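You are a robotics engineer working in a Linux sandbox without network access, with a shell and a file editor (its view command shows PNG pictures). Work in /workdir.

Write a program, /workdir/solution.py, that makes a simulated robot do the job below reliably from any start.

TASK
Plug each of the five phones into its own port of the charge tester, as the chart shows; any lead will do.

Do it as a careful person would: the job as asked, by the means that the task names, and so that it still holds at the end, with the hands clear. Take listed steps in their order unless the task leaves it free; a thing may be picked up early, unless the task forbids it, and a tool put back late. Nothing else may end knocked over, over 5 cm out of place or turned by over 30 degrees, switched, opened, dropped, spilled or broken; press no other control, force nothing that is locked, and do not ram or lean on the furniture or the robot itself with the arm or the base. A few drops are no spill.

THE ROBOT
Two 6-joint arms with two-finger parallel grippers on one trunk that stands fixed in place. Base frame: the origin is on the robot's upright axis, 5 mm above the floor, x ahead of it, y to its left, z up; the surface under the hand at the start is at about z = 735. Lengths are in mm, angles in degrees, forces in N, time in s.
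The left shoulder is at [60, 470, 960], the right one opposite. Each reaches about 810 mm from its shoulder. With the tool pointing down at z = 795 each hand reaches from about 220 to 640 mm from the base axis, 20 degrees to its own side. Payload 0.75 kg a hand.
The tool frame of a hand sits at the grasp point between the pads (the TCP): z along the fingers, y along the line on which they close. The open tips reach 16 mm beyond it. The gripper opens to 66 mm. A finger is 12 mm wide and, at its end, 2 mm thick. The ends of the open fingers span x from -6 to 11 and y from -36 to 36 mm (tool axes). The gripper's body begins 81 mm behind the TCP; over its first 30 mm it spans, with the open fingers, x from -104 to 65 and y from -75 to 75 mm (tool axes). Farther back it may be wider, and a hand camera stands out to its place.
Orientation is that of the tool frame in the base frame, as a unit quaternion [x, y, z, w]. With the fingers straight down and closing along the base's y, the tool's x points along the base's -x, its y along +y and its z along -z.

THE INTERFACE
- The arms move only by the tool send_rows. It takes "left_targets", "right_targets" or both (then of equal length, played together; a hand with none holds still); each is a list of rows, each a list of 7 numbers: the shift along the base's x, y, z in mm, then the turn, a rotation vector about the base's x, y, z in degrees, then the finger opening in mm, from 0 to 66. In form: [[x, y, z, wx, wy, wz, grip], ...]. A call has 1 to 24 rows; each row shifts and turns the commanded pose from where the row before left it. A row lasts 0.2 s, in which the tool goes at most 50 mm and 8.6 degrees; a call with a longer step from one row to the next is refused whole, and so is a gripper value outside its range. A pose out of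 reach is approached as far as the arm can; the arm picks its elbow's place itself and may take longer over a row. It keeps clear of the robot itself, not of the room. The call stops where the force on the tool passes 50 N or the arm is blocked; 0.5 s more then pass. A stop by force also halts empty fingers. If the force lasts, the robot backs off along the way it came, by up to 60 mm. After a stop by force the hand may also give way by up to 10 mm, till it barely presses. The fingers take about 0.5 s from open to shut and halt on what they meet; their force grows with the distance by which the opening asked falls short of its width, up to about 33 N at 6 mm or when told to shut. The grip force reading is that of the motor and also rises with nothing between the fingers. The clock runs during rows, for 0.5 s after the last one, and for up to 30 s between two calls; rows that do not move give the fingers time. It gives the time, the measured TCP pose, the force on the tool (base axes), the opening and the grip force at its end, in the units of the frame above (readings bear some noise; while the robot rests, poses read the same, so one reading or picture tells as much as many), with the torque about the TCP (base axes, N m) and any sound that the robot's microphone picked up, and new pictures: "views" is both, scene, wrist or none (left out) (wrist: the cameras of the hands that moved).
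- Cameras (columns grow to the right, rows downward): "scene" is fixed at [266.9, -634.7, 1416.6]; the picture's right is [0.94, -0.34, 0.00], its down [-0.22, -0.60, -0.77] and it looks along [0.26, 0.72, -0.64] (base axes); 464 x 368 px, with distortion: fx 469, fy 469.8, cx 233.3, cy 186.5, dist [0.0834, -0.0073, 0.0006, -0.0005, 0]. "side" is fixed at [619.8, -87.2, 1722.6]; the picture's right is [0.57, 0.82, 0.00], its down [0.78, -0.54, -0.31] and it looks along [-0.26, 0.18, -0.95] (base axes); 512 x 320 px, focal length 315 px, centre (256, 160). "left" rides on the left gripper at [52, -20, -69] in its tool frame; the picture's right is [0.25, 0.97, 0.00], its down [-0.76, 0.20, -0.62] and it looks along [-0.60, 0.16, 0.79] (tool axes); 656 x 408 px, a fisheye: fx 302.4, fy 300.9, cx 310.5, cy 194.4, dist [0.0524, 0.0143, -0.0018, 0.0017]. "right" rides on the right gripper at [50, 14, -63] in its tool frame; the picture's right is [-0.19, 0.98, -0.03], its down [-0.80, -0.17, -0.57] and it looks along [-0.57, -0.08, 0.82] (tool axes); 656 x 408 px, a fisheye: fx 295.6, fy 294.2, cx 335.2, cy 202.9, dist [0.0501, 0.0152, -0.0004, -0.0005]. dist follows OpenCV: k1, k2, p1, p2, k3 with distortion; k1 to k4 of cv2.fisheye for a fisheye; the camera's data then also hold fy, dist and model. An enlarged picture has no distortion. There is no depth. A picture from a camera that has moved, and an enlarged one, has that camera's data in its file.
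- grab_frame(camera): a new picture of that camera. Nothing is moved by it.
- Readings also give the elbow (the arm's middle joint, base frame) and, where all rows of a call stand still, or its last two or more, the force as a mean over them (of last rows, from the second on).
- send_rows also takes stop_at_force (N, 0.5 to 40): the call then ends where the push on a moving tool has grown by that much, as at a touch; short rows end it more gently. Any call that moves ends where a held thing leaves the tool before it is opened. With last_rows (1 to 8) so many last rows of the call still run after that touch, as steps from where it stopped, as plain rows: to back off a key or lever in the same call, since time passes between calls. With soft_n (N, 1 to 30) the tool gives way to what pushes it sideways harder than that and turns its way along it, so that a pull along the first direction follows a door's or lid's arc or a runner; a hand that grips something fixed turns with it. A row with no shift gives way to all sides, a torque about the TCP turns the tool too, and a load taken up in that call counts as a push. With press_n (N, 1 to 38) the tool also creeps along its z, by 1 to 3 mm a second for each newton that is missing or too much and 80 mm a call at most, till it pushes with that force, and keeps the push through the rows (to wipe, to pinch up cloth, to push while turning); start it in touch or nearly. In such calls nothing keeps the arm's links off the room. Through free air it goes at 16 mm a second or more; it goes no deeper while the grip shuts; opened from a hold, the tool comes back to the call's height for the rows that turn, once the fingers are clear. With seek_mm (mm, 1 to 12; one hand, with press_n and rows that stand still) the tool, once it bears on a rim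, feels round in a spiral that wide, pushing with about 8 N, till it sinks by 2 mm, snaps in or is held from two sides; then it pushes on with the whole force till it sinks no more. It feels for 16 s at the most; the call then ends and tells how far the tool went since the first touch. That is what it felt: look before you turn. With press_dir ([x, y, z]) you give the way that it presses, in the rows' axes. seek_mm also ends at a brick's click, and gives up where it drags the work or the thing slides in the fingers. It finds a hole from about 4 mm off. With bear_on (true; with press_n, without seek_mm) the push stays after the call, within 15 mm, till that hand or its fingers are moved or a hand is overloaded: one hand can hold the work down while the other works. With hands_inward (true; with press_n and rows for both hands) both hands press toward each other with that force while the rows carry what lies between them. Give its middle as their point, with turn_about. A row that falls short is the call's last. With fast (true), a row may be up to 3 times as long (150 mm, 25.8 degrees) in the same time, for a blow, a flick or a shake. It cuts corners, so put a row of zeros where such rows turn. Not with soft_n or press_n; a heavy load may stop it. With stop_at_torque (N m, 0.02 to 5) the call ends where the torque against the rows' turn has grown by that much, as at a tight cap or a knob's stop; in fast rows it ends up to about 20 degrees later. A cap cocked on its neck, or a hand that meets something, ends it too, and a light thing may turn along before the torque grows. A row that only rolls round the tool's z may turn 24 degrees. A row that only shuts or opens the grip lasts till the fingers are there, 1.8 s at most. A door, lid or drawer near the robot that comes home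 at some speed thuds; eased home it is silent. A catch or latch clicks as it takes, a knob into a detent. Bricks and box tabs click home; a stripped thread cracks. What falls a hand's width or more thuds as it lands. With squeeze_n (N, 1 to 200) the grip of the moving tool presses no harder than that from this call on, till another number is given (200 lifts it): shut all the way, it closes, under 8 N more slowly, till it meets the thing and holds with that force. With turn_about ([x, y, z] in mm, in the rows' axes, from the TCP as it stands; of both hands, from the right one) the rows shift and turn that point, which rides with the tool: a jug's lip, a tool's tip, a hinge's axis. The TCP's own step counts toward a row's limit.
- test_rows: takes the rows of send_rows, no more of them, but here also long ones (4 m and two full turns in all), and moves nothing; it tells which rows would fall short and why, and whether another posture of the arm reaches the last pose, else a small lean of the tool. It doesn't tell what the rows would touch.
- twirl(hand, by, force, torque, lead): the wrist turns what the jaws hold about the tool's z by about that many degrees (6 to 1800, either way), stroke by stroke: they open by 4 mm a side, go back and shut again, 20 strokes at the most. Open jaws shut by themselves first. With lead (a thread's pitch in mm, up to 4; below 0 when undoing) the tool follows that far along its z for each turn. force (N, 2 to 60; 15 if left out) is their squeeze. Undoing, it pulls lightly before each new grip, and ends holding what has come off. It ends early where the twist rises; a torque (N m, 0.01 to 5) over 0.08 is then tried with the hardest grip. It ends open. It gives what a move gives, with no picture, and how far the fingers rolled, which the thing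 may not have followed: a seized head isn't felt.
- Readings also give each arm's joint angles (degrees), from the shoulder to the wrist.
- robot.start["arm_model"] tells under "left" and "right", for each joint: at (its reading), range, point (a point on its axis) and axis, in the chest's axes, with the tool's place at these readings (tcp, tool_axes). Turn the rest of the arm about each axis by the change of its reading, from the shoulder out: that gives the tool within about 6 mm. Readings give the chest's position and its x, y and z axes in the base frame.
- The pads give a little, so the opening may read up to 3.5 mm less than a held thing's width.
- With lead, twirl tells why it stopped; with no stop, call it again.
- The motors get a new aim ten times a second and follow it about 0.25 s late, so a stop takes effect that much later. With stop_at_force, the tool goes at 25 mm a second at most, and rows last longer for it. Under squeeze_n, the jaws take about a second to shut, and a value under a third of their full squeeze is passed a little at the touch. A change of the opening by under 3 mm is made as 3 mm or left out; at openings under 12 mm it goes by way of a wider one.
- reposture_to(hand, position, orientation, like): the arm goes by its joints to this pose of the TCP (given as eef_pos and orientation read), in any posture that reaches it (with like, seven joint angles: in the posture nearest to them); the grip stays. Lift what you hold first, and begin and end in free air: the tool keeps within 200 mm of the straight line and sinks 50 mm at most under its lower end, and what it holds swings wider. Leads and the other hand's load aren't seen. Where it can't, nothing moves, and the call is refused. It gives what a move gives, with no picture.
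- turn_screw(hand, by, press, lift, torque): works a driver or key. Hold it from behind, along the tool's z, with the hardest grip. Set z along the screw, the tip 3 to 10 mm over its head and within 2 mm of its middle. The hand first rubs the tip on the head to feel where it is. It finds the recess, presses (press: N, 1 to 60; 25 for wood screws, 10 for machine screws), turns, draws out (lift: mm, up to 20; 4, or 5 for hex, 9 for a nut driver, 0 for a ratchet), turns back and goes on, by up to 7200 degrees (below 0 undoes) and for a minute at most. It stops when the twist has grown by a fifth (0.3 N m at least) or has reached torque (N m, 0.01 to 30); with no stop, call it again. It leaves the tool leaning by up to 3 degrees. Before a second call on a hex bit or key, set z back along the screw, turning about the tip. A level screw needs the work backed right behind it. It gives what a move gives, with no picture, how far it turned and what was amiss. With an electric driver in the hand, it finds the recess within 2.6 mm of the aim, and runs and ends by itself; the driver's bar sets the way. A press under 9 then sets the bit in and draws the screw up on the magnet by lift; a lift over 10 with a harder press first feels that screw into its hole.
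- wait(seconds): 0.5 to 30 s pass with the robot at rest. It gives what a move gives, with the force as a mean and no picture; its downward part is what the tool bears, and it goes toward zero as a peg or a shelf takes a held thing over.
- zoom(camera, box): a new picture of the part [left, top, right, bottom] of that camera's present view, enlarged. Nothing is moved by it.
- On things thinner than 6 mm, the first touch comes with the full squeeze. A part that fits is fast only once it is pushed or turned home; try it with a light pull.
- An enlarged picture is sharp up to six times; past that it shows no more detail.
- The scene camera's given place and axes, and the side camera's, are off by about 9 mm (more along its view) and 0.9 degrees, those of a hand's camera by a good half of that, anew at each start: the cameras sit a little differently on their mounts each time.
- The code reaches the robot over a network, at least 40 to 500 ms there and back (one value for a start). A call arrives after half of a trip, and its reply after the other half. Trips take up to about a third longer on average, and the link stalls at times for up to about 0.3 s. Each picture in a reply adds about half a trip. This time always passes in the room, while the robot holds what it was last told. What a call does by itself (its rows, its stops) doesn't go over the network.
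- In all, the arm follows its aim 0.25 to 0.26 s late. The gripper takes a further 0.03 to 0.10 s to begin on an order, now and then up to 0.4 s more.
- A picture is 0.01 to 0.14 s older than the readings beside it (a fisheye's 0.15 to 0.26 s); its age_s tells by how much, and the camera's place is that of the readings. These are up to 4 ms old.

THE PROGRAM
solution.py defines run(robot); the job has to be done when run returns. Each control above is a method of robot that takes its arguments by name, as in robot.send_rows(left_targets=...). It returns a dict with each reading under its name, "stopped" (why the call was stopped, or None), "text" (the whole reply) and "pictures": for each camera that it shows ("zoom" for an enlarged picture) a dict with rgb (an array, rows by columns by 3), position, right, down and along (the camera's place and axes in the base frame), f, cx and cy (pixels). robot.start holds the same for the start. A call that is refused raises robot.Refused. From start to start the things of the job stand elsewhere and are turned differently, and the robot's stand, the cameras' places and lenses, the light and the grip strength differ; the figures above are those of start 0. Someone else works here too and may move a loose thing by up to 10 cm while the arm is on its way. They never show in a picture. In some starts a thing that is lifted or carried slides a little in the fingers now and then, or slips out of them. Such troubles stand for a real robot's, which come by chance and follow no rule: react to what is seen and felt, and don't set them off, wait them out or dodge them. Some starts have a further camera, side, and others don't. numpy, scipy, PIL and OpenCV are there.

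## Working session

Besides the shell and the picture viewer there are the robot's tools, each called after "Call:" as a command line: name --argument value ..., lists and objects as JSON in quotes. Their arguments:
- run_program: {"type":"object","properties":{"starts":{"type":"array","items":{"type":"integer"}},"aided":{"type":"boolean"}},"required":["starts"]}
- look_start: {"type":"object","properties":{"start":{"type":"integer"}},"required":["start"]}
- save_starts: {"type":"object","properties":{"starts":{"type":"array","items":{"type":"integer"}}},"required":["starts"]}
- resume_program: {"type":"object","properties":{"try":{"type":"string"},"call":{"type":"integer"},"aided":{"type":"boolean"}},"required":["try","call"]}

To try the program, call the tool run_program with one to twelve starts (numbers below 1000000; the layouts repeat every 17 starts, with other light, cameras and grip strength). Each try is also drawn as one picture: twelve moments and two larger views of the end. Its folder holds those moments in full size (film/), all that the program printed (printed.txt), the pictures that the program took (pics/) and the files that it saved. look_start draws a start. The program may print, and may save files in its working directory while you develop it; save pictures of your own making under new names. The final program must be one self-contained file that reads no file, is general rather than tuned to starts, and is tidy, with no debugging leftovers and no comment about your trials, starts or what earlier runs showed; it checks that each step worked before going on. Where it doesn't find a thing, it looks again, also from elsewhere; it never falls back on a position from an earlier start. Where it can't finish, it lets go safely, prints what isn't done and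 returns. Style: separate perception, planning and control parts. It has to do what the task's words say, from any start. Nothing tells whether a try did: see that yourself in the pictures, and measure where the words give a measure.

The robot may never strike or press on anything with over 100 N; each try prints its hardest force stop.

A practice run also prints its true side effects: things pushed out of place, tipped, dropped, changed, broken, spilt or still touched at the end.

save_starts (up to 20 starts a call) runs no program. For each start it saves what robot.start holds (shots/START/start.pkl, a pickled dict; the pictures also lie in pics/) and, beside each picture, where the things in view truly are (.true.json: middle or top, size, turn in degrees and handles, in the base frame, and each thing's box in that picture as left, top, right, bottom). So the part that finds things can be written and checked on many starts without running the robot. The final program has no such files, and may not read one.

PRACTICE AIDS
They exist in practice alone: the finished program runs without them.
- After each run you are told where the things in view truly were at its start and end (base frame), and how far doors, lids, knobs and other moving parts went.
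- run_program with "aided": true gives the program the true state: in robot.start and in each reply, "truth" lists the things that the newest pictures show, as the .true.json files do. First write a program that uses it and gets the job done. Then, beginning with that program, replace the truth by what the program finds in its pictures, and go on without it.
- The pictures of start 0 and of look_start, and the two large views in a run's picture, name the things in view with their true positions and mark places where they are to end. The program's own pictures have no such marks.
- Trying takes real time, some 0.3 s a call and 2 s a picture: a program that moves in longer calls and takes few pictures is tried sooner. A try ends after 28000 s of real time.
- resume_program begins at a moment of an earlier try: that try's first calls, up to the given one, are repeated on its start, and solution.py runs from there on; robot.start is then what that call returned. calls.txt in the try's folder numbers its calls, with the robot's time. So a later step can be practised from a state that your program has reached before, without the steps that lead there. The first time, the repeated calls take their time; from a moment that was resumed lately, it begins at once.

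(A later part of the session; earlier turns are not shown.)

```bash
cd /workdir && cat src/d_find.py
```

```text
# ======================================================================================================================
# Perception: finding things
# ======================================================================================================================

TABLE_GUESS = 737
PHONE_SOCKET_HEIGHT = 39.5
CORD_STEP = 8
ODD_TILTS = ((0, 28, 0), (0, 48, 0), (60, 0, 0), (-60, 0, 0))


class BehindFingers:
    """A shape, less what the fingers hide of it."""

    def __init__(self, shape, frame, view, opening):
        self.shape, self.to_tool, self.fingers = shape, inverse(view.tool) @ frame, Fingers(opening)

    def outline(self, eye):
        points, tangents, weights = self.shape.outline(eye)
        hidden = self.fingers.hide(apply(self.to_tool, eye), apply(self.to_tool, points))
        return points, tangents, weights * np.where(hidden, 0.01, 1)


def in_sight(view, points, opening):
    to_tool = inverse(view.tool)
    return view.shows(points) & ~Fingers(opening).hide(apply(to_tool, view.eye), apply(to_tool, points))


def find_fingers(views, openings):
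    """Where the fingers are seen, in the frame in which the tool is thought to be."""
    sights = [(view, Fingers(opening)) for view, opening in zip(views, openings)]
    for view in views:
        view.camera = inverse(view.tool) @ view.camera
    rough = align(sights, np.eye(4), [5, 5, 5, 0, 0, 0, 0], count=500)
    return align(sights, rough.frame, [0.5, 0.5, 0.5, 0.7, 0.7, 0.7, 0])


def find_rims(view, kind, height, headings):
    fits = [align([(view, kind.rim)], frame, [1, 1, 0, 0, 0, 7, 0.07], count=80)
            for frame in scan(view, kind.rim, height, headings, tiles=5, most=20)]
    return [fit for fit in fits if fit.quality > 0.42]


def find_ports(views):
    """Five evenly spaced rims in a row, from left to right, each as (view, place); None if there are none."""
    found = [(view, fit.place) for view in views
             for fit in find_rims(view, WIDE, TABLE_GUESS + Rig.PORT_HEIGHT, [-20, -7, 7, 20])]
    places = np.array([place for _, place in found])
    best, least = None, 7
    for first, last in itertools.permutations(places, 2):
        length = np.linalg.norm(first - last)
        if 3.2 < length / Rig.PORT_PITCH < 5 and first[1] - last[1] > 0.75 * length:
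            gaps = np.linalg.norm(np.linspace(first, last, 5)[:, None] - places, axis=2)
            if gaps.min(1).sum() < least:
                best, least = [found[index] for index in gaps.argmin(1)], gaps.min(1).sum()
    return best


def case_colour(view, frame):
    return np.median(view.colours(apply(frame, grid((0,), (-18, -14, -10, 10, 14, 18), (-2, 0, 2)))), 0)


def find_phones(view, rig):
    """The sockets of phones that lie in line with the ports, each as (place, colour of the case)."""
    found = []
    for fit in find_rims(view, SLIM, rig.table + PHONE_SOCKET_HEIGHT, [heading_of(rig.frame)]):
        behind, across, _ = apply(inverse(rig.frame), fit.place)
        case = case_colour(view, fit.frame)
        mouth = np.median(view.colours(apply(fit.frame, grid((0,), (-3, -1, 1, 3), (-0.7, 0, 0.7)))), 0)
        if abs(behind) < 22 and abs(across) > 100 and case.max() > 1.25 * mouth.max() + 8:
            found.append((fit.place, case))
    return found


def find_socket(view, socket, scale, opening, spread, least=0.7):
    """The fit of a socket near its expected place, or None where too little of it shows."""
    if in_sight(view, apply(socket.frame, socket.kind.rim.lines[0] * 1.2), opening).mean() < least:
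        return None
    shape = BehindFingers(socket.kind.rim, socket.frame, view, opening)
    fit = align([(view, shape)], socket.frame, [0, spread, spread, 0.7, 0, 0, 0.02], scale, count=400)
    return fit if fit.quality > 0.47 else None


def find_slide(view, socket, scale):
    """How far a phone with an empty socket has slid along its rack."""
    slides = np.arange(-40, 6, 2.5)
    fits = [align([(view, socket.kind.rim)], socket.frame @ pose((slide, 0, 0)), [1, 1.2, 0, 0, 0, 1, 0], scale, count=60)
            for slide in slides]
    merits = [fit.quality + 0.06 * (abs(slide) < 3) for fit, slide in zip(fits, slides)]
    slide = apply(inverse(socket.frame), fits[np.argmax(merits)].place)[0]
    return slide if max(merits) > 0.45 and slide < -3 else 0


def chroma(colour):
    """Hue and saturation as a point in a plane."""
    hue, saturation, _ = cv2.cvtColor(np.float32([[colour]]), cv2.COLOR_RGB2HSV)[0, 0]
    return saturation * np.array([np.cos(np.radians(hue)), np.sin(np.radians(hue))])


def read_chart(view):
    """The colours of the chart's column of five swatches, from the top down; None if it doesn't show."""
    plain = (np.linalg.norm(view.edges(1), axis=2) < 0.25).astype(np.uint8)
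    _, labels, stats, middles = cv2.connectedComponentsWithStats(plain, connectivity=4)
    patches = []
    for label in np.flatnonzero((stats[:, 4] > 150) & (stats[:, 4] < 9000)):
        sides = sorted(cv2.minAreaRect(np.argwhere(labels == label))[1])
        if stats[label, 4] > 0.78 * sides[0] * sides[1] and 1.4 * sides[0] < sides[1] < 4.5 * sides[0]:
            patches.append(label)
    down = -unit(view.camera[2, :2])
    best, least = None, 0.1
    for top, bottom in itertools.permutations(patches, 2):
        span = middles[bottom] - middles[top]
        if unit(span) @ down > 0.8:
            gaps = np.linalg.norm(np.linspace(middles[top], middles[bottom], 5)[:, None] - middles[patches], axis=2)
            column = np.array(patches)[gaps.argmin(1)]
            unevenness = gaps.min(1).max() / np.linalg.norm(span)
            if unevenness < least and stats[column, 4].max() < 2.2 * stats[column, 4].min():
                colours = [np.median(view.rgb[labels == label], 0) for label in column]
                if min(np.linalg.norm(chroma(a) - chroma(b)) for a, b in itertools.combinations(colours, 2)) > 0.1:
                    best, least = colours, unevenness
    return best


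def match_colours(swatches, cases):
    """For each swatch, the index of the phone of that colour."""
    costs = [[np.sum((chroma(swatch) - chroma(case)) ** 2) for case in cases] for swatch in swatches]
    return linear_sum_assignment(costs)[1]


@dataclass(eq=False)
class Plug:
    """A loose plug. Its marks are the spots near it and its cord where something else lies, in its flat frame."""
    kind: Kind
    colour: str
    frame: np.ndarray
    scale: float
    merit: float = 0
    cord: np.ndarray = None
    marks: np.ndarray = None
    table: float = 0

    @property
    def place(self):
        return self.frame[:3, 3]

    @property
    def half(self):
        return self.kind.plug.half * self.scale

    @property
    def flat(self):
        """The pose that it would have if it lay flat on the table."""
        return level((*self.place[:2], self.table + self.half[2]), heading_of(self.frame))

    @property
    def hangs(self):
        """Whether its cord, draped over another, holds it nose down."""
        return self.frame[2, 0] < -0.35

    @property
    def corners(self):
        x, y, z = self.half
        return apply(self.frame, grid((-x - 5, 0, x + 5), (-y, y), (z,)))

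    @property
    def footprint(self):
        x, y, _ = self.half
        return apply(self.frame, grid(np.arange(-x, x + 6), np.linspace(-y, y, 14), (0,)))

    @property
    def pivot(self):
        """The place on the cord round which the plug swings when it is moved."""
        return self.cord[np.linalg.norm(self.cord - self.place, axis=1).argmax()]

    def overlaps(self, other):
        return np.linalg.norm(self.place - other.place) < 11

    def repeats(self, others):
        return any(self.kind is other.kind and self.overlaps(other) for other in others)

    def off_cord(self, points):
        spine = np.vstack([self.place, self.cord])[:, :2]
        return KDTree(np.linspace(spine[:-1], spine[1:], 8).reshape(-1, 2)).query(points[:, :2])[0]

    def __str__(self):
        return f"{self.colour} {self.kind.name} plug"


def table_colour(view, place):
    spots = grid(np.arange(-35, 36, 5), np.arange(-35, 36, 5), (-4,)) + place
    colours = view.colours(spots)[view.shows(spots)]
    return np.median(colours[colours.sum(1) >= np.percentile(colours.sum(1), 40)], 0)


def colour_name(colours, table):
    hue, saturation, value = cv2.cvtColor(np.float32([[np.median(colours, 0) / (table + 1)]]), cv2.COLOR_RGB2HSV)[0, 0]
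    if saturation < 0.25 or saturation * value < 0.14:
        return "black" if value < 0.63 else "white"
    names = ("red", "orange", "yellow", "green", "blue", "purple", "pink", "red")
    return names[np.searchsorted((12, 40, 75, 202, 242, 305, 345), hue)]


def follow_cord(view, start, heights):
    """Points along the cord that leaves a sleeve's end backwards, at given heights, and how clearly it shows."""
    own = np.median(view.colours(apply(start, grid(np.arange(-4, 8), (-0.5, 0.5), (0,)))), 0)
    tolerance = 0.45 * np.linalg.norm(table_colour(view, start[:3, 3]) - own) + 22
    turns = np.array([-32, -21, -12, -5, 0, 5, 12, 21, 32])
    paths, headings, merits = start[None, None, :3, 3], np.array([heading_of(start) + 180]), np.zeros(1)
    for height in heights:
        paths, merits = np.repeat(paths, len(turns), 0), np.add.outer(merits, -(turns / 60) ** 2).ravel()
        headings = np.add.outer(headings, turns).ravel()
        along, across, _ = rotation(np.outer(headings, (0, 0, 1)))[:, None].transpose(3, 0, 1, 2)
        pieces = paths[:, -1:] * (1, 1, 0) + (0, 0, height) + along * np.linspace(2, CORD_STEP, 4)[:, None]
        normals = -doubled(unit(view.project(pieces[:, -1]) - view.project(pieces[:, 0])))[:, None]
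        rims = [(sample(view.edges(2), view.project(pieces + across * side)) * normals).sum(2) for side in (1.8, -1.8)]
        likeness = np.exp(-np.sum((view.colours(pieces) - own) ** 2, 2) / tolerance ** 2)
        gains = np.where(view.shows(pieces, 6), likeness * (0.1 + 2 * np.minimum(*rims).clip(0)),
                         merits[:, None] / paths.shape[1])
        merits = merits + gains.mean(1)
        best = np.argsort(-merits)
        _, distinct = np.unique(np.c_[pieces[best, -1] // 1.5, headings[best] // 10], axis=0, return_index=True)
        best = best[np.sort(distinct)[:150]]
        paths, headings, merits = np.concatenate([paths, pieces[:, -1:]], 1)[best], headings[best], merits[best]
    return paths[0], merits[0] / len(heights)


def sag(lengths):
    """How high a cord hangs above the table at so many mm from a plug that is plugged in."""
    part = np.clip(lengths / 150, 0, 1)
    return 2 + 39 * (1 - part) ** 3 * (1 + 3 * part)


def judge_plug(view, kind, fit, scale, doubt):
    """The plug that a fit stands for. Its sleeve tells its colour, since its flat top may mirror the light."""
    x, y, z = kind.plug.half * fit.scale
    table = table_colour(view, fit.place)
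    top, sleeve = (colour_name(view.colours(apply(fit.frame, spots)), table)
                   for spots in (grid(np.linspace(3 - x, x - 3, 6), np.linspace(2.5 - y, y - 2.5, 5), (z,)),
                                 grid(-x - np.arange(2, 9), (-0.8, 0, 0.8), (1,))))
    doubt += 0.12 * (top != sleeve) + 0.06 * (sleeve == "white") + 0.02 * (kind is SLIM)
    return Plug(kind, sleeve, fit.frame, scale, fit.quality - doubt)


def find_likenesses(view, rig, opening, known, kind, turn=(0, 0, 0)):
    """All that looks like a plug of one kind at one tilt. Known plugs are looked for with care."""
    shape, scale, tilt, odd = PlainTopped(kind.plug), rig.scale(kind), pose(turn=turn), any(turn)
    height = rig.table + kind.plug.height(tilt) * scale
    guesses = [(frame, 1.5) for frame in scan(view, shape, height, range(-180, 180, 10), scale, 4, 25 if odd else 50, tilt)]
    guesses += [(level((*plug.place[:2], height), heading_of(plug.frame)) @ tilt, 3) for plug in known if plug.kind is kind]
    for frame, spread in guesses:
        if not rig.covers(frame[:3, 3]) and in_sight(view, Plug(kind, "", frame, scale).corners, opening).all():
            fit = align([(view, shape)], frame, [spread, spread, 0, 10 * odd, 6 * odd, 6, 0.015], scale, count=100)
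            yield judge_plug(view, kind, fit, scale, 0.09 * odd)


def find_plugs(view, rig, opening, known, missing):
    """The loose plugs in a view, each as both kinds if that is in doubt. Missing kinds are sought at odd tilts too."""
    sought = [(WIDE,), (SLIM,), *itertools.product(missing, ODD_TILTS)]
    candidates = [plug for what in sought for plug in find_likenesses(view, rig, opening, known, *what)
                  if not rig.holds(plug.colour, plug.kind)]
    plugs = []
    for plug in sorted(candidates, key=lambda plug: -plug.merit):
        least = max([0.26] + [other.merit - 0.1 for other in candidates if other.overlaps(plug)])
        if plug.merit > least and not plug.repeats(plugs):
            neck = view.on_level(view.project(apply(plug.frame, [(-plug.half[0] - 8, 0, 0), (0, 0, 0)])), rig.table + 4)
            plug.cord, merit = follow_cord(view, level(neck[0], bearing(neck[1] - neck[0])), [rig.table + 2.5] * 20)
            plug.merit, plug.table = plug.merit + 0.25 * min(merit - 0.8, 0.15), rig.table
            plugs += [plug] * int(plug.merit > 0.28)
    return plugs


def find_marks(view, rig, opening):
    """The spots of the table at which something narrow lies, and for each how far it may be a shadow's fringe."""
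    shrink = 1.5 * np.linalg.norm(view.on_level(view.centre, rig.table) - view.eye) / view.focal
    image = cv2.GaussianBlur(cv2.resize(view.rgb, None, fx=shrink, fy=shrink, interpolation=cv2.INTER_AREA), (0, 0), 0.7)
    broad, thin = (cv2.getStructuringElement(cv2.MORPH_ELLIPSE, (n, n)) for n in (35, 11))
    ground = cv2.medianBlur(image.astype(np.uint8), 75) + np.float32(1)
    share = image / np.minimum(cv2.morphologyEx(image, cv2.MORPH_CLOSE, broad) + 1, 1.1 * ground)
    grey = image.mean(2)
    contrast = cv2.morphologyEx(image / ground, cv2.MORPH_GRADIENT, np.ones((3, 3))).max(2)
    coloured = (share.min(2) < 0.72 * share.max(2)) & (np.ptp(share, axis=2) > 0.15) & (contrast > 0.2)
    bright = (grey > 1.07 * cv2.morphologyEx(grey, cv2.MORPH_OPEN, thin)) & (grey > 0.97 * ground.mean(2))
    plain = cv2.morphologyEx(np.uint8(bright | (share.max(2) < 0.52)), cv2.MORPH_OPEN, np.ones((2, 2)))
    mask = coloured | plain & (contrast > 0.07)
    _, labels, stats, _ = cv2.connectedComponentsWithStats(mask)
    rows, columns = np.nonzero(mask & (stats[labels, 4] > 60))
    spots = view.on_level(np.c_[columns, rows] / shrink - 0.5, rig.table + 2)
    keep = in_sight(view, spots, opening - 2) & ~rig.covers(spots, 3)
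    return spots[keep], np.where(coloured[rows, columns], 1.8, 3)[keep]


class Bench:
    """What is known of the loose plugs and of all else that lies on the table."""

    def __init__(self, rig):
        self.rig, self.candidates, self.mistaken = rig, [], []
        self.marks, self.watched, self.hanging = np.zeros((0, 3)), [], {}

    def trace_hanging(self, view, opening):
        for socket in self.hanging:
            if in_sight(view, apply(socket.frame, grid((-22, -36), (0,), (0,))), opening).all():
                heights = self.rig.table + sag(CORD_STEP * np.arange(1, 25))
                cord, merit = follow_cord(view, socket.frame @ pose((-31, 0, 0)), heights)
                if merit > 0.5 and view.shows(cord[:11]).all():
                    self.hanging[socket] = cord

    def missing_kinds(self):
        found = [plug.kind for plug in self.loose_plugs() if plug.merit > 0.33 and plug.frame[2, 2] > 0.95]
        return [kind for kind in (WIDE, SLIM)
                if found.count(kind) < sum(socket.kind is kind and not socket.lead for socket in self.rig.sockets)]

    def take_in(self, view, opening, place, missing):
        seated = [view.on_level(view.project(apply(socket.frame, (-13, 0, 0))), self.rig.table + 4) for socket in self.hanging]
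        plugs = [plug for plug in find_plugs(view, self.rig, opening, self.candidates, missing)
                 if all(np.linalg.norm(plug.place - spot) > 10 for spot in seated)]
        marks, fringes = find_marks(view, self.rig, opening)
        for plug in plugs:
            plug.merit -= 0.08 * sum(plug.repeats([other]) for other in self.mistaken)
            distances, to_plug = plug.off_cord(marks), inverse(plug.frame)
            near = (distances > 2.6 + fringes) & (distances < 32)
            spots = apply(to_plug, marks[near])
            own = np.any([part.hides(apply(to_plug, view.eye) / plug.scale, spots / plug.scale, fringes[near])
                          for part in plug.kind.plug.parts], 0)
            others = [other.footprint for other in plugs if not other.overlaps(plug) and other.merit > 0.4]
            plug.marks = apply(inverse(plug.flat), np.vstack([marks[near][~own], *others]))
        central = [plug for plug in plugs if np.linalg.norm(plug.place - place) < 100]
        kept = [old for old in self.candidates if np.linalg.norm(old.place - place) > (
            100 if in_sight(view, old.corners, opening).all() else 30)]
        self.candidates = []
        for plug in central + sorted(kept + plugs, key=lambda plug: -plug.merit):
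            if not plug.repeats(self.candidates):
                self.candidates.append(plug)
        self.marks = np.vstack([self.marks[~in_sight(view, self.marks, opening)], marks[::4]]
                               + [plug.footprint[::2] for plug in plugs])
        self.trace_hanging(view, opening)
        self.watched.append(place)

    def is_fresh(self, place):
        """Whether a place was looked at from above since anything was last touched."""
        return any(np.linalg.norm((place - other)[:2]) < 50 for other in self.watched)

    def loose_plugs(self):
        """The likeliest candidates for the ends of each lead that are not plugged in."""
        plugs = []
        for colour in sorted({plug.colour for plug in self.candidates}):
            ends = [plug for plug in self.candidates if plug.colour == colour and not self.rig.holds(colour, plug.kind)]
            pairs = [(a, b) for a, b in itertools.combinations(ends, 2) if a.kind is not b.kind and not a.overlaps(b)]
            plugs += max([(), *zip(ends), *pairs], key=lambda some: sum(max(end.merit - 0.25, 0.01) ** 2 for end in some))
        return plugs


def fit_plug(views, opening, plug, frame, spread):
    sights = [(view, BehindFingers(plug.kind.plug, frame, view, opening)) for view in views]
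    return align(sights, frame, spread, plug.scale)


def find_lying_plug(views, opening, plug, spread):
    """A loose plug's pose, near the one that it was thought to have; None if it doesn't show. It may rest on a cord."""
    best, most = None, 0.33
    for roll, pitch in ((0, 0), (0, 10), (0, -10), (16, 0), (-16, 0), (30, 0), (-30, 0)):
        tilted = roll != 0 or pitch != 0
        fit = fit_plug(views, opening, plug, plug.frame @ pose((-tilted, 0, 2 * tilted), (roll, pitch, 0)), spread)
        if fit.quality - 0.05 * tilted > most:
            best, most = fit.frame, fit.quality - 0.05 * tilted
        if most > 0.5:
            break
    return best


def find_held_plug(view, opening, plug, hold):
    """A held plug's pose in the tool's frame, near the one that it had; None if it doesn't show."""
    best, most = None, 0.38
    for ahead, pitch in ((0, 0), (0, -9), (0, 9), (4, 0), (-4, 0), (0, -20), (0, 20)):
        guess = view.tool @ hold @ pose((ahead, 0, 0), (0, pitch, 0))
        fit = fit_plug([view], opening, plug, guess, [1.2, 0.3, 0.8 if ahead or pitch else 0.35, 0.8, 2.5, 0.8, 0])
        merit = fit.quality - 0.015 * np.sqrt(np.linalg.norm(difference(fit.frame, view.tool @ hold)))
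        if merit > most:
            best, most = inverse(view.tool) @ fit.frame, merit
        if most > 0.55:
            break
    return best


class Noseless:
    """The shape of a plug that is plugged in."""

    def __init__(self, shape):
        self.shape = shape

    def outline(self, eye):
        outline = self.shape.outline(eye)
        return tuple(part[outline[0][:, 0] < self.shape.half[0] + 0.2] for part in outline)


def find_seated_plug(view, socket, scale):
    """The pose of the front of a plug's body in the frame of its socket, or None if the socket is empty."""
    front = pose((socket.kind.plug.half[0] * scale, 0, 0))
    best, most = None, 0.33
    for out, turn, droop in ((0, 0, 0), (4, 0, 4), (4, 12, 4), (4, -12, 4), (10, 0, 0), (17, 0, 0), (25, 0, 0)):
        guess = socket.frame @ pose((-out, 0, 0), (0, -droop, turn)) @ inverse(front)
        spread = [2, 1, 0.5, 1, 2, 4, 0.005] if out else [1.5, 0.8, 0.25, 1, 1, 1, 0.005]
        fit = align([(view, Noseless(socket.kind.plug))], guess, spread, scale)
        merit = fit.quality - 0.05 * (out > 0)
        if merit > most:
            best, most = inverse(socket.frame) @ fit.frame @ front, merit
    return best


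def is_home(seat, presses):
    """Whether a plug sits deep and straight. The more often it has been pressed home, the less is left to the eye."""
    return seat is not None and seat[0, 3] > -0.8 - 0.5 * min(presses, 3) and abs(heading_of(seat)) < 5.5 + presses
```

```bash
cd /workdir && cat src/f_arm.py src/g_survey.py && cat dev/debug.py dev/e12.py
```

```text
# ======================================================================================================================
# Control: one arm with its gripper and camera
# ======================================================================================================================

def camera_pose(picture):
    frame = pose(picture["position"])
    frame[:3, :3] = Rotation.from_matrix(np.array([picture[key] for key in ("right", "down", "along")]).T).as_matrix()
    return frame


class Arm:
    """Moves a tool to true poses, making up for the sag and the friction of the soft joints."""
    STIFFNESS = np.radians([66, 265, 227, 78, 37, 10.4])
    FRICTION = np.array([0.135, 0.2, 0.48, 0.3, 0.26, 0.28])
    FRICTION_BY_LOAD = np.array([0, 0.08, 0, 0, 0, 0])
    SAG_BY_LOAD = np.array([0, 0.145, 0.15, 0.8, 0.3, 0])

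    def __init__(self, robot, name):
        self.robot, self.name, self.side = robot, name, 1 if name == "left" else -1
        self.chain = Chain(robot.start["arm_model"][name], np.round(robot.start["chest position"]))
        self.model, self.heard = TrueArm(self.chain), ""
        self.take_in(robot.start)
        self.command, self.opening, self.parked = self.reading, 66.0, False
        self.learnt = np.zeros((2, 6))
        self.lens = robot.grab_frame(camera=name)["pictures"][name]
        self.given_mount = self.mount = inverse(self.reading) @ camera_pose(self.lens)

    def take_in(self, reply):
        """Note the readings; the pose refines the joint angles, which are rounded coarsely."""
        self.reading = pose(reply[self.name + "_eef_pos"])
        self.reading[:3, :3] = Rotation.from_quat(reply[self.name + "_orientation"]).as_matrix()
        angles = np.array(reply[self.name + "_joint angles"])[Chain.JOINTS]
        self.angles = self.refined(angles, self.reading)
        self.width = reply[self.name + "_gripper_width"]
        self.force = np.linalg.norm(reply[self.name + "_contact_force"])
        self.heard += "".join(line for line in reply["text"].splitlines() if line.startswith("heard"))

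    def refined(self, angles, *readings):
        trust = len(readings) / np.repeat([0.12, 0.06], 3) ** 2
        error = np.mean([difference(reading, self.chain.forward(angles)) for reading in readings], 0)
        jacobian = self.chain.jacobian(angles)
        weighted = jacobian.T * trust
        return angles + np.linalg.solve(weighted @ jacobian + np.eye(6) / 0.03 ** 2, weighted @ error)

    @property
    def tool(self):
        return self.model.tool(self.angles)

    @property
    def aim(self):
        """The joint angles that the motors are told to hold."""
        aim = self.chain.solve(self.command, self.angles)
        return self.angles if aim is None else aim

    def lead(self, angles, direction):
        """How far each motor's aim has to lie ahead of its joint while that moves in a given direction."""
        load = self.chain.weight(angles)
        friction = self.FRICTION + self.FRICTION_BY_LOAD * np.abs(load) + self.learnt[1]
        return direction * friction - self.SAG_BY_LOAD * load + self.learnt[0]

    def give_up(self, reason):
        """The robot has dropped its command and holds the arm where it is."""
        self.command = self.chain.forward(self.angles + self.lead(self.angles, 0))
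        raise Stopped(f"the {self.name} arm {reason}")

    def order(self, control, **arguments):
        try:
            reply = control(**arguments)
        except self.robot.Refused as refusal:
            raise Trouble(f"the {self.name} arm refused to move: {refusal}") from refusal
        self.take_in(reply)
        if reply["stopped"]:
            self.give_up(f"was {reply['stopped']}")

    def send(self, rows):
        self.parked = False
        for first in range(0, len(rows), 24):
            part = [[*map(float, row), float(self.opening)] for row in rows[first:first + 24]]
            self.order(self.robot.send_rows, **{self.name + "_targets": part})
            for row in part:
                place = self.command[:3, 3] + row[:3]
                self.command = pose(turn=row[3:6]) @ self.command
                self.command[:3, 3] = place

    def drive(self, aims, rest=3):
        """Give the motors one aim after another, then let the arm settle."""
        frames = [self.command] + [self.chain.forward(aim) for aim in aims]
        rows = []
        for before, after in zip(frames, frames[1:]):
            row = difference(after, before)
            count = int(max(np.linalg.norm(row[:3]) / 45, np.linalg.norm(row[3:]) / 8)) + 1
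            rows += [row / count] * count
        self.send(rows + [np.zeros(6)] * rest)

    def move(self, *targets, step=25.0):
        """Go through true poses along straight lines, by so many mm a row."""
        path = self.model.path(self.angles, targets, step)
        if path is None:
            raise Trouble(f"the {self.name} arm cannot reach")
        aims, lead, before = [], self.aim - self.angles, self.angles
        travel = np.zeros(6)
        for angles in path:
            change = angles - before
            travel = np.where(change * travel > 0, travel + change, change)
            lead = np.where(np.abs(travel) > 0.03, self.lead(angles, np.sign(travel)), lead)
            aims.append(angles + lead)
            before = angles
        self.drive(aims)
        if np.linalg.norm(difference(self.tool, targets[-1])) > 15:
            self.give_up("did not get where it was sent")
        miss = np.clip(path[-1] - self.angles, -0.3, 0.3) * (np.abs(travel) > 0.3)
        self.learnt += 0.15 * np.array([miss, miss * np.sign(travel)])

    def grip(self, opening):
        self.opening = opening
        self.send([np.zeros(6)] * 3)

    def park(self):
        """Rise, go aside and tell the robot the commanded pose afresh, since rows can only shift it."""
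        rest = pose((340, self.side * 380, 1040)) @ DOWN
        self.send([(-5, self.side * 5, 25, 0, 0, 0)] * int(np.ceil((900 - self.tool[2, 3]) / 25)))
        if self.model.path(self.angles, [rest], 35):
            self.move(rest, step=35)
        self.order(self.robot.reposture_to, hand=self.name, position=rest[:3, 3].tolist(), orientation=[0, 1, 0, 0],
                   like=self.robot.start[self.name + "_joint angles"])
        self.command, self.parked = rest, True

    def look(self, place, half):
        """An enlarged view of the square round a place that spans 2 * half pixels of the fisheye picture."""
        x, y, z = apply(inverse(self.tool @ self.mount), place)
        angle = np.arctan2(np.hypot(x, y), z)
        bent = angle * np.polyval([*self.lens["dist"][::-1], 1], angle ** 2) * unit(np.array([x, y]))
        middle = bent * (self.lens["f"], self.lens["fy"]) + (self.lens["cx"], self.lens["cy"])
        u, v = (int(n) for n in np.clip(middle, half, np.array(self.lens["rgb"].shape[1::-1]) - half))
        picture = self.robot.zoom(camera=self.name, box=[u - half, v - half, u + half, v + half])["pictures"]["zoom"]
        self.angles = self.refined(self.angles, camera_pose(picture) @ inverse(self.given_mount))
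        return View(picture, self.tool @ self.mount, self.tool)


class Glide:
    """Advances a tool along a line. No joint rests or turns back on the way, so its friction stays taken up, and
    what the tool is off at one halt can be made up for on the way to the next."""
    LEAST_RATE = np.array([0.012, 0.015, 0.025, 0.04, 0.04, 0.04])
    MOST_LAG = 6.6

    def __init__(self, arm, way, spot=CORNER):
        self.arm, self.way, self.spot = arm, np.array(way, float), spot
        self.trim, self.push = np.zeros(6), np.zeros(6)

    def solve(self, target, distance):
        angles = self.arm.model.solve(pose(self.way * distance) @ target, self.arm.angles, room=-1)
        if angles is None:
            raise Trouble(f"the {self.arm.name} arm cannot reach")
        return angles

    def run(self, target, distance, direction, rows, push):
        goal = self.solve(target, distance) + self.extra * min(distance, 0)
        aims = np.linspace(self.goal + self.push, goal + push, rows + 1)[1:]
        self.push = 0
        self.arm.drive(aims + self.arm.lead(goal, direction * self.signs) + self.trim)
        self.goal, self.push = goal, push

    def back_off(self, target, distance, rows=4):
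        """Take up a place so far short of a pose."""
        rates = self.solve(target, 0) - self.solve(target, -1)
        self.signs = np.where(rates < 0, -1, 1)
        self.extra = self.signs * np.maximum(self.LEAST_RATE - np.abs(rates), 0)
        self.goal = self.arm.angles
        self.run(target, -distance, -1, rows, 0)

    def advance(self, target, distance, rows=4, force=0):
        """Go on to so far beyond a pose, and push with a force (N) on what is met there."""
        torque = np.degrees(self.arm.chain.jacobian(self.arm.angles, self.spot)[:3]).T @ self.way * force / 1000
        self.run(target, distance, 1, rows, np.clip(torque / Arm.STIFFNESS, -self.MOST_LAG, self.MOST_LAG))

    def correct(self, share):
        self.trim += share * (self.goal - self.arm.angles)


# ======================================================================================================================
# Control: looking round
# ======================================================================================================================

def calibrate_camera(arm):
    """Find the camera's true place on the hand from how it sees the fingers."""
    for x, y in ((300, 120), (260, 200), (340, 60), (240, 100)):
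        arm.move(hand_pose((x, arm.side * y, TABLE_GUESS + 120), 0, 0))
        views, openings = [], []
        for opening in (26, 60):
            arm.grip(opening)
            views.append(arm.look(apply(arm.tool, (2, 0, 10)), 80 + opening))
            openings.append(arm.width)
        fit = find_fingers(views, openings)
        if fit.quality > 0.4:
            arm.mount, arm.opening = inverse(fit.frame) @ arm.mount, 66
            return
    raise Trouble(f"the {arm.name} camera does not make out its fingers")


def face(arm, place, heading, back, up, lean):
    """Bring the hand before a place, or as near to that as the arm reaches."""
    outward = np.degrees(np.arctan2(*(place - arm.chain.points[0])[1::-1]))
    for farther, part, less in ((0, 0, 0), (0, 0, 15), (0, 0.25, 0), (30, 0.3, 0), (60, 0.5, 0), (100, 0.65, 0),
                                (150, 0.8, 0), (200, 0.85, 0), (260, 0.9, 0)):
        turned = heading + part * (outward - heading)
        stance = apply(level(place, turned), (-back - farther, 0, min(up + 0.4 * farther + 50 * part, 170)))
        target = hand_pose(stance, turned, lean - less)
        if arm.model.reaches(target):
            return arm.move(target)
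    raise Trouble(f"the {arm.name} arm gets no view of {np.round(place)}")


def seek_tester(arms):
    """A first guess of the rig, from wherever one of the hands sees its ports."""
    for (x, y, heading), arm in itertools.product(((370, 70, 0), (390, 210, 10), (440, 80, -15), (310, 60, 0)), arms):
        arm.move(hand_pose((x, arm.side * y, TABLE_GUESS + 195), arm.side * heading, 38))
        ahead = level(arm.tool[:3, 3] * (1, 1, 0), arm.side * heading)
        ports = find_ports([arm.look(apply(ahead, (170, across, TABLE_GUESS + 40)), 110) for across in (-150, 0, 150)])
        arm.park()
        if ports:
            return Rig([each.model for each in arms], ports[0][1], ports[-1][1])
    raise Trouble("the tester's ports are nowhere to be seen")


def sight_ports(arm, rig):
    """Show an arm that is not yet calibrated all five ports, so that it cannot take one for another."""
    for stance in ((130, 140, 30), (170, 150, 38), (110, 100, 33)):
        face(arm, rig.frame[:3, 3], heading_of(rig.frame), *stance)
        ports = find_ports([arm.look(rig.frame[:3, 3], 120)])
        if ports:
            for socket, (view, place) in zip(rig.ports, ports):
                rig.note(arm, view, socket, place)
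            return rig.adjust()
    raise Trouble(f"the {arm.name} camera does not find the tester's ports")


def sight_sockets(arm, rig, place, spread):
    view = arm.look(place, 100)
    for socket in rig.sockets:
        fit = find_socket(view, socket, rig.scale(socket.kind), arm.width, spread)
        if fit:
            rig.note(arm, view, socket, fit.place)
    rig.adjust()


def sight_phones(arm, rig, colours, stance):
    for across in arm.side * np.array([140, 220, 300]):
        place = apply(rig.frame, (0, across, 0))
        face(arm, place, heading_of(rig.frame), *stance)
        view = arm.look(place, 110)
        for spot, colour in find_phones(view, rig):
            known = [phone for phone in rig.phones if np.linalg.norm(phone.frame[:3, 3] - spot) < 50]
            if not known:
                phone = rig.add_phone(apply(inverse(rig.frame), spot)[1])
                colours[phone] = colour
                rig.note(arm, view, phone, spot)
        rig.adjust()


def survey(arms):
    """Find the ports and the phones with their colours, and calibrate both arms on them."""
    rig, colours = seek_tester(arms), {}
    arms = sorted(arms, key=lambda arm: -arm.side * rig.frame[1, 3])
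    for arm in arms:
        calibrate_camera(arm)
        sight_ports(arm, rig)
        for turn, back, up, lean, spread in ((-20, 100, 90, 35, 6), (10, 80, 70, 22, 5), (-30, 60, 35, 30, 4),
                                             (0, 50, 20, 35, 3)):
            place = apply(rig.frame, (0, arm.side * 16, 0))
            face(arm, place, heading_of(rig.frame) + arm.side * turn, back, up, lean)
            sight_sockets(arm, rig, place, spread)
        sight_phones(arm, rig, colours, (85, 85, 22))
        arm.park()
    for stance, arm in itertools.product(((70, 50, 30), (100, 110, 18)), arms):
        if len(rig.phones) < 5:
            sight_phones(arm, rig, colours, stance)
            arm.park()
    if len(rig.phones) < 5:
        raise Trouble(f"only {len(rig.phones)} phones are to be seen")
    for arm in arms:
        for phone in [phone for phone in rig.phones if apply(inverse(rig.frame), phone.frame[:3, 3])[1] * arm.side > 0]:
            for turn, back, up, lean in ((-20, 60, 70, 12), (15, 45, 20, 30)):
                face(arm, phone.frame[:3, 3], heading_of(rig.frame) + arm.side * turn, back, up, lean)
                sight_sockets(arm, rig, phone.frame[:3, 3], 3)
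        arm.park()
    return rig, colours


def sight_chart(arms, rig):
    for (across, height), arm in itertools.product(((60, 290), (180, 250), (-100, 330)), arms):
        place = apply(rig.frame, (220, across, 110))
        face(arm, place, heading_of(rig.frame), 290, height - 150, 55)
        swatches = read_chart(arm.look(place, 130))
        arm.park()
        if swatches:
            return swatches
    raise Trouble("the chart cannot be read")


def look_down(arm, place, height, half):
    """A view of the table round a place, from nearly straight above."""
    for back, turn in itertools.product((0.3, 0.45, 0.6), (0, 25, 50, -30)):
        heading = -arm.side * turn
        target = hand_pose(apply(level(place, heading), (45 - back * height, 0, height - 80)), heading, 0)
        if arm.model.reaches(target):
            arm.move(target)
            return arm.look(place, half)
    raise Trouble(f"the {arm.name} arm gets no view of {np.round(place)}")




# ---- debugging layer
import pickle, time, traceback, sys
np.set_printoptions(precision=2, suppress=True, linewidth=220)
LOG = []
def nview(): return sum(l['kind'] == 'view' for l in LOG)
def truth_near(p):
    T=[t for t in SPY.truth or [] if 'plug' in t['name']]
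    if not T: return ''
    t=min(T,key=lambda t:np.linalg.norm(np.array(t['centre'])-p)); return t['name'][:4],t['centre'],t['yaw']+90,t['tilt']
def hook(owner, name):
    def deco(f):
        if owner is None:
            old = globals()[name]; globals()[name] = lambda *a, **k: f(old, *a, **k)
        else:
            old = getattr(owner, name); setattr(owner, name, lambda *a, **k: f(old, *a, **k))
    return deco
@hook(Arm, 'send')
def _(old, self, rows, **k):
    try: return old(self, rows, **k)
    finally: LOG.append(dict(kind='send', h=self.name, q=self.angles.copy(), aim=self.aim, width=self.width, F=SPY.last[self.name + '_contact_force'], M=SPY.last[self.name + '_wrist_torque'], ins=SPY.ins is not None, call=SPY.calls))
@hook(Arm, 'look')
def _(old, self, place, half):
    v = old(self, place, half); v.index = nview()
    LOG.append(dict(kind='view', h=self.name, q=self.angles.copy(), png=cv2.imencode('.jpg', v.rgb.astype(np.uint8), [cv2.IMWRITE_JPEG_QUALITY, 97, cv2.IMWRITE_JPEG_SAMPLING_FACTOR, cv2.IMWRITE_JPEG_SAMPLING_FACTOR_444])[1], f=v.focal, c=v.centre,
                    camera=v.camera, tool=v.tool, width=self.width, tag=sys._getframe(2).f_code.co_name, truth=SPY.truth, place=np.array(place), index=v.index, call=SPY.calls))
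    return v
def logfit(what, v, plug, frame, **k): LOG.append(dict(kind='fit', what=what, view=v.index, k=plug.kind.name, col=plug.colour, frame=frame.copy(), scale=plug.scale, **k))
def rel(a, b): return difference(inverse(a) @ b, np.eye(4))
@hook(None, 'find_plugs')
def _(old, v, *a):
    P = old(v, *a)
    for p in P: logfit('top', v, p, p.frame, text='%s %.2f' % (p.colour[:3], p.merit), merit=p.merit)
    print('  top', v.index, ' '.join('%s-%s%s:%.2f' % (p.colour[:3], p.kind.name[0], '!' * int(p.frame[2, 2] < 0.95), p.merit) for p in P)); return P
@hook(None, 'fit_plug')
def _(old, views, opening, plug, frame, spread):
    fit = old(views, opening, plug, frame, spread); SPY.fits.append(fit)
    return fit
@hook(None, 'find_lying_plug')
def _(old, views, opening, plug, spread):
    SPY.fits = []; f = old(views, opening, plug, spread); q = max(f.quality for f in SPY.fits)
    logfit('lying', views[-1], plug, plug.frame if f is None else f, text='%.2f' % q, q=q, prior=plug.frame); print('   lying', views[-1].index, 'q %.2f/%d' % (q, len(SPY.fits)), None if f is None else rel(plug.frame, f))
    return f
@hook(None, 'find_held_plug')
def _(old, v, opening, plug, hold):
    SPY.fits = []; h = old(v, opening, plug, hold); q = max(f.quality for f in SPY.fits)
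    logfit('held', v, plug, v.tool @ (hold if h is None else h), prior=v.tool @ hold, text='%.2f' % q, q=q)
    print('   held', v.index, 'q %.2f/%d' % (q, len(SPY.fits)), None if h is None else rel(hold, h), truth_near(v.tool[:3, 3])); return h
@hook(None, 'find_seated_plug')
def _(old, v, socket, scale):
    seat = old(v, socket, scale); back = pose((-socket.kind.plug.half[0] * scale, 0, 0)); home = socket.frame @ back
    logfit('seated', v, Plug(socket.kind, str(socket.lead), home, scale), socket.frame @ seat @ back if seat is not None else home, home=home, socket=socket.frame)
    print('   seat', v.index, socket.name, None if seat is None else difference(seat, np.eye(4)), is_home(seat, socket.presses)); return seat
@hook(Grasp, 'land')
def _(old, g):
    try: old(g)
    finally: print('   landed %.1f' % (apply(g.arm.tool, CORNER)[2] - g.rig.table), 'miss', (inverse(g.plug.frame)[:3, :3] @ (apply(g.arm.tool, CORNER) - apply(g.pinch.landing, CORNER)))[:2], 'plug z %.1f' % (g.plug.place[2] - g.plug.half[2] - g.rig.table))
@hook(Grasp, 'close')
def _(old, g, **k):
    try: old(g, **k)
    finally: print('   width', g.arm.width, 'excess %.2f' % (g.arm.width + PAD_GIVE - g.pinch.width))
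@hook(Insertion, 'locate')
def _(old, s, v, *a):
    m = s.mouth.copy(); r = old(s, v, *a); print('   mouth', v.index, r, rel(m, s.mouth)[:3]); return r
@hook(Insertion, 'touch')
def _(old, s):
    SPY.ins = s; SPY.trail = []; t = old(s); print('   touch aim', (inverse(s.mouth) @ t @ s.tip)[1:3, 3], ' '.join(SPY.trail)); SPY.trail = []; return t
@hook(Insertion, 'press')
def _(old, s, *a):
    SPY.ins = s; SPY.trail = []; r = None
    try: r = old(s, *a); return r
    finally: print('   press', r, ' '.join(SPY.trail)); SPY.ins = None
@hook(Glide, 'advance')
def _(old, g, *a, **k):
    old(g, *a, **k)
    if SPY.ins: SPY.trail.append(('%dN' % k['force'] if k.get('force') else '') + '(%.1f %.1f %.1f)' % tuple(SPY.ins.offset) + '*' * ('snap' in SPY.last['text']))
@hook(Job, 'carry_out')
def _(old, job, s):
    p = s.pinch; SPY.ins = None
    R = lambda F: '(%d,%d,%d)' % (*apply(inverse(job.rig.frame), F[:3, 3])[:2], wrap(heading_of(F) - heading_of(job.rig.frame)))
    print('STEP', job.steps, 'c%d v%d' % (SPY.calls, nview()), str(p.plug)[:-5], '%.2f' % p.plug.merit + '!' * int(p.plug.frame[2, 2] < 0.95), R(p.plug.frame), s.arm.name[0], '%s@%d' % (p.part, p.spot[0, 3]), 'lean', p.lean, p.gaps.round(), 'cost %.1f' % s.cost, '->',
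          s.socket.name.replace('the phone for port', 'phone') if s.rest is None else 'REST' + R(s.rest))
    b = job.bench
    LOG.append(dict(kind='step', n=job.steps, marks=b.marks.astype(np.float32), hanging={job.rig.sockets.index(k): v for k, v in b.hanging.items()}, leads=[k.lead for k in job.rig.sockets],
                    plugs=[dict(k=q.kind.name, colour=q.colour, frame=q.frame, scale=q.scale, merit=q.merit, cord=q.cord, marks=q.marks.astype(np.float32)) for q in b.loose_plugs()],
                    arrow=[(p.plug.flat @ p.spot)[:3, 3], s.socket.frame[:3, 3] if s.goal is None else apply(s.goal, CORNER)], moves=dict(job.planner.moves)))
    old(job, s)
class Spy:
    def __init__(s, robot): s.robot = robot; s.start = robot.start; s.Refused = robot.Refused; s.truth = robot.start.get('truth'); s.last = robot.start; s.calls = 0; s.ins = None; s.fits = []
    def __getattr__(s, name):
        def call(**k):
            r = getattr(s.robot, name)(**k); s.calls += 1
            if r.get('truth'): s.truth = r['truth']
            if 'left_eef_pos' in r: s.last = r
            extra = [l for l in r['text'].split('\n') if name not in ('zoom', 'grab_frame') and not l.startswith(('t:', 'left_', 'right_', 'chest', 'stops so')) and 'joints allow' not in l and (l != 'heard: snap' or s.ins is None or r['stopped'])]
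            if extra: print('   [call %d]' % s.calls, extra)
            return r
        return call
def run(robot):
    global SPY
    SPY = Spy(robot); t = time.time()
    try: body(SPY)
    except Exception: traceback.print_exc(file=sys.stdout)
    finally: pickle.dump(({k: v for k, v in robot.start.items() if k != 'pictures'}, LOG), open('log.pkl', 'wb'))
    print('calls', SPY.calls, 'real %.0f cpu %.0f sim %.0f' % (time.time() - t, time.process_time(), SPY.last['t']))
    print(' ' * 3000)
def body(robot):
    arms=[Arm(robot,'left'),Arm(robot,'right')]
    for a in arms: a.park()
    job=Job(arms); rig=job.rig
    print('rig',rig.values[:7],'table %.1f'%rig.table,'chart',[int(apply(inverse(rig.frame),p.frame[:3,3])[1]) for _,p in job.pairs])
    LOG.append(dict(kind='rig',values=rig.values,errors=[a.model.errors for a in arms],mounts=[a.mount for a in arms]))
    job.finish()
    for a in arms: a.park()
    print('RESULT empty',[s.name for s in rig.sockets if not s.home],'steps',job.steps,'sweeps',job.sweeps,[(a.lead,b.lead) for a,b in job.pairs])
```

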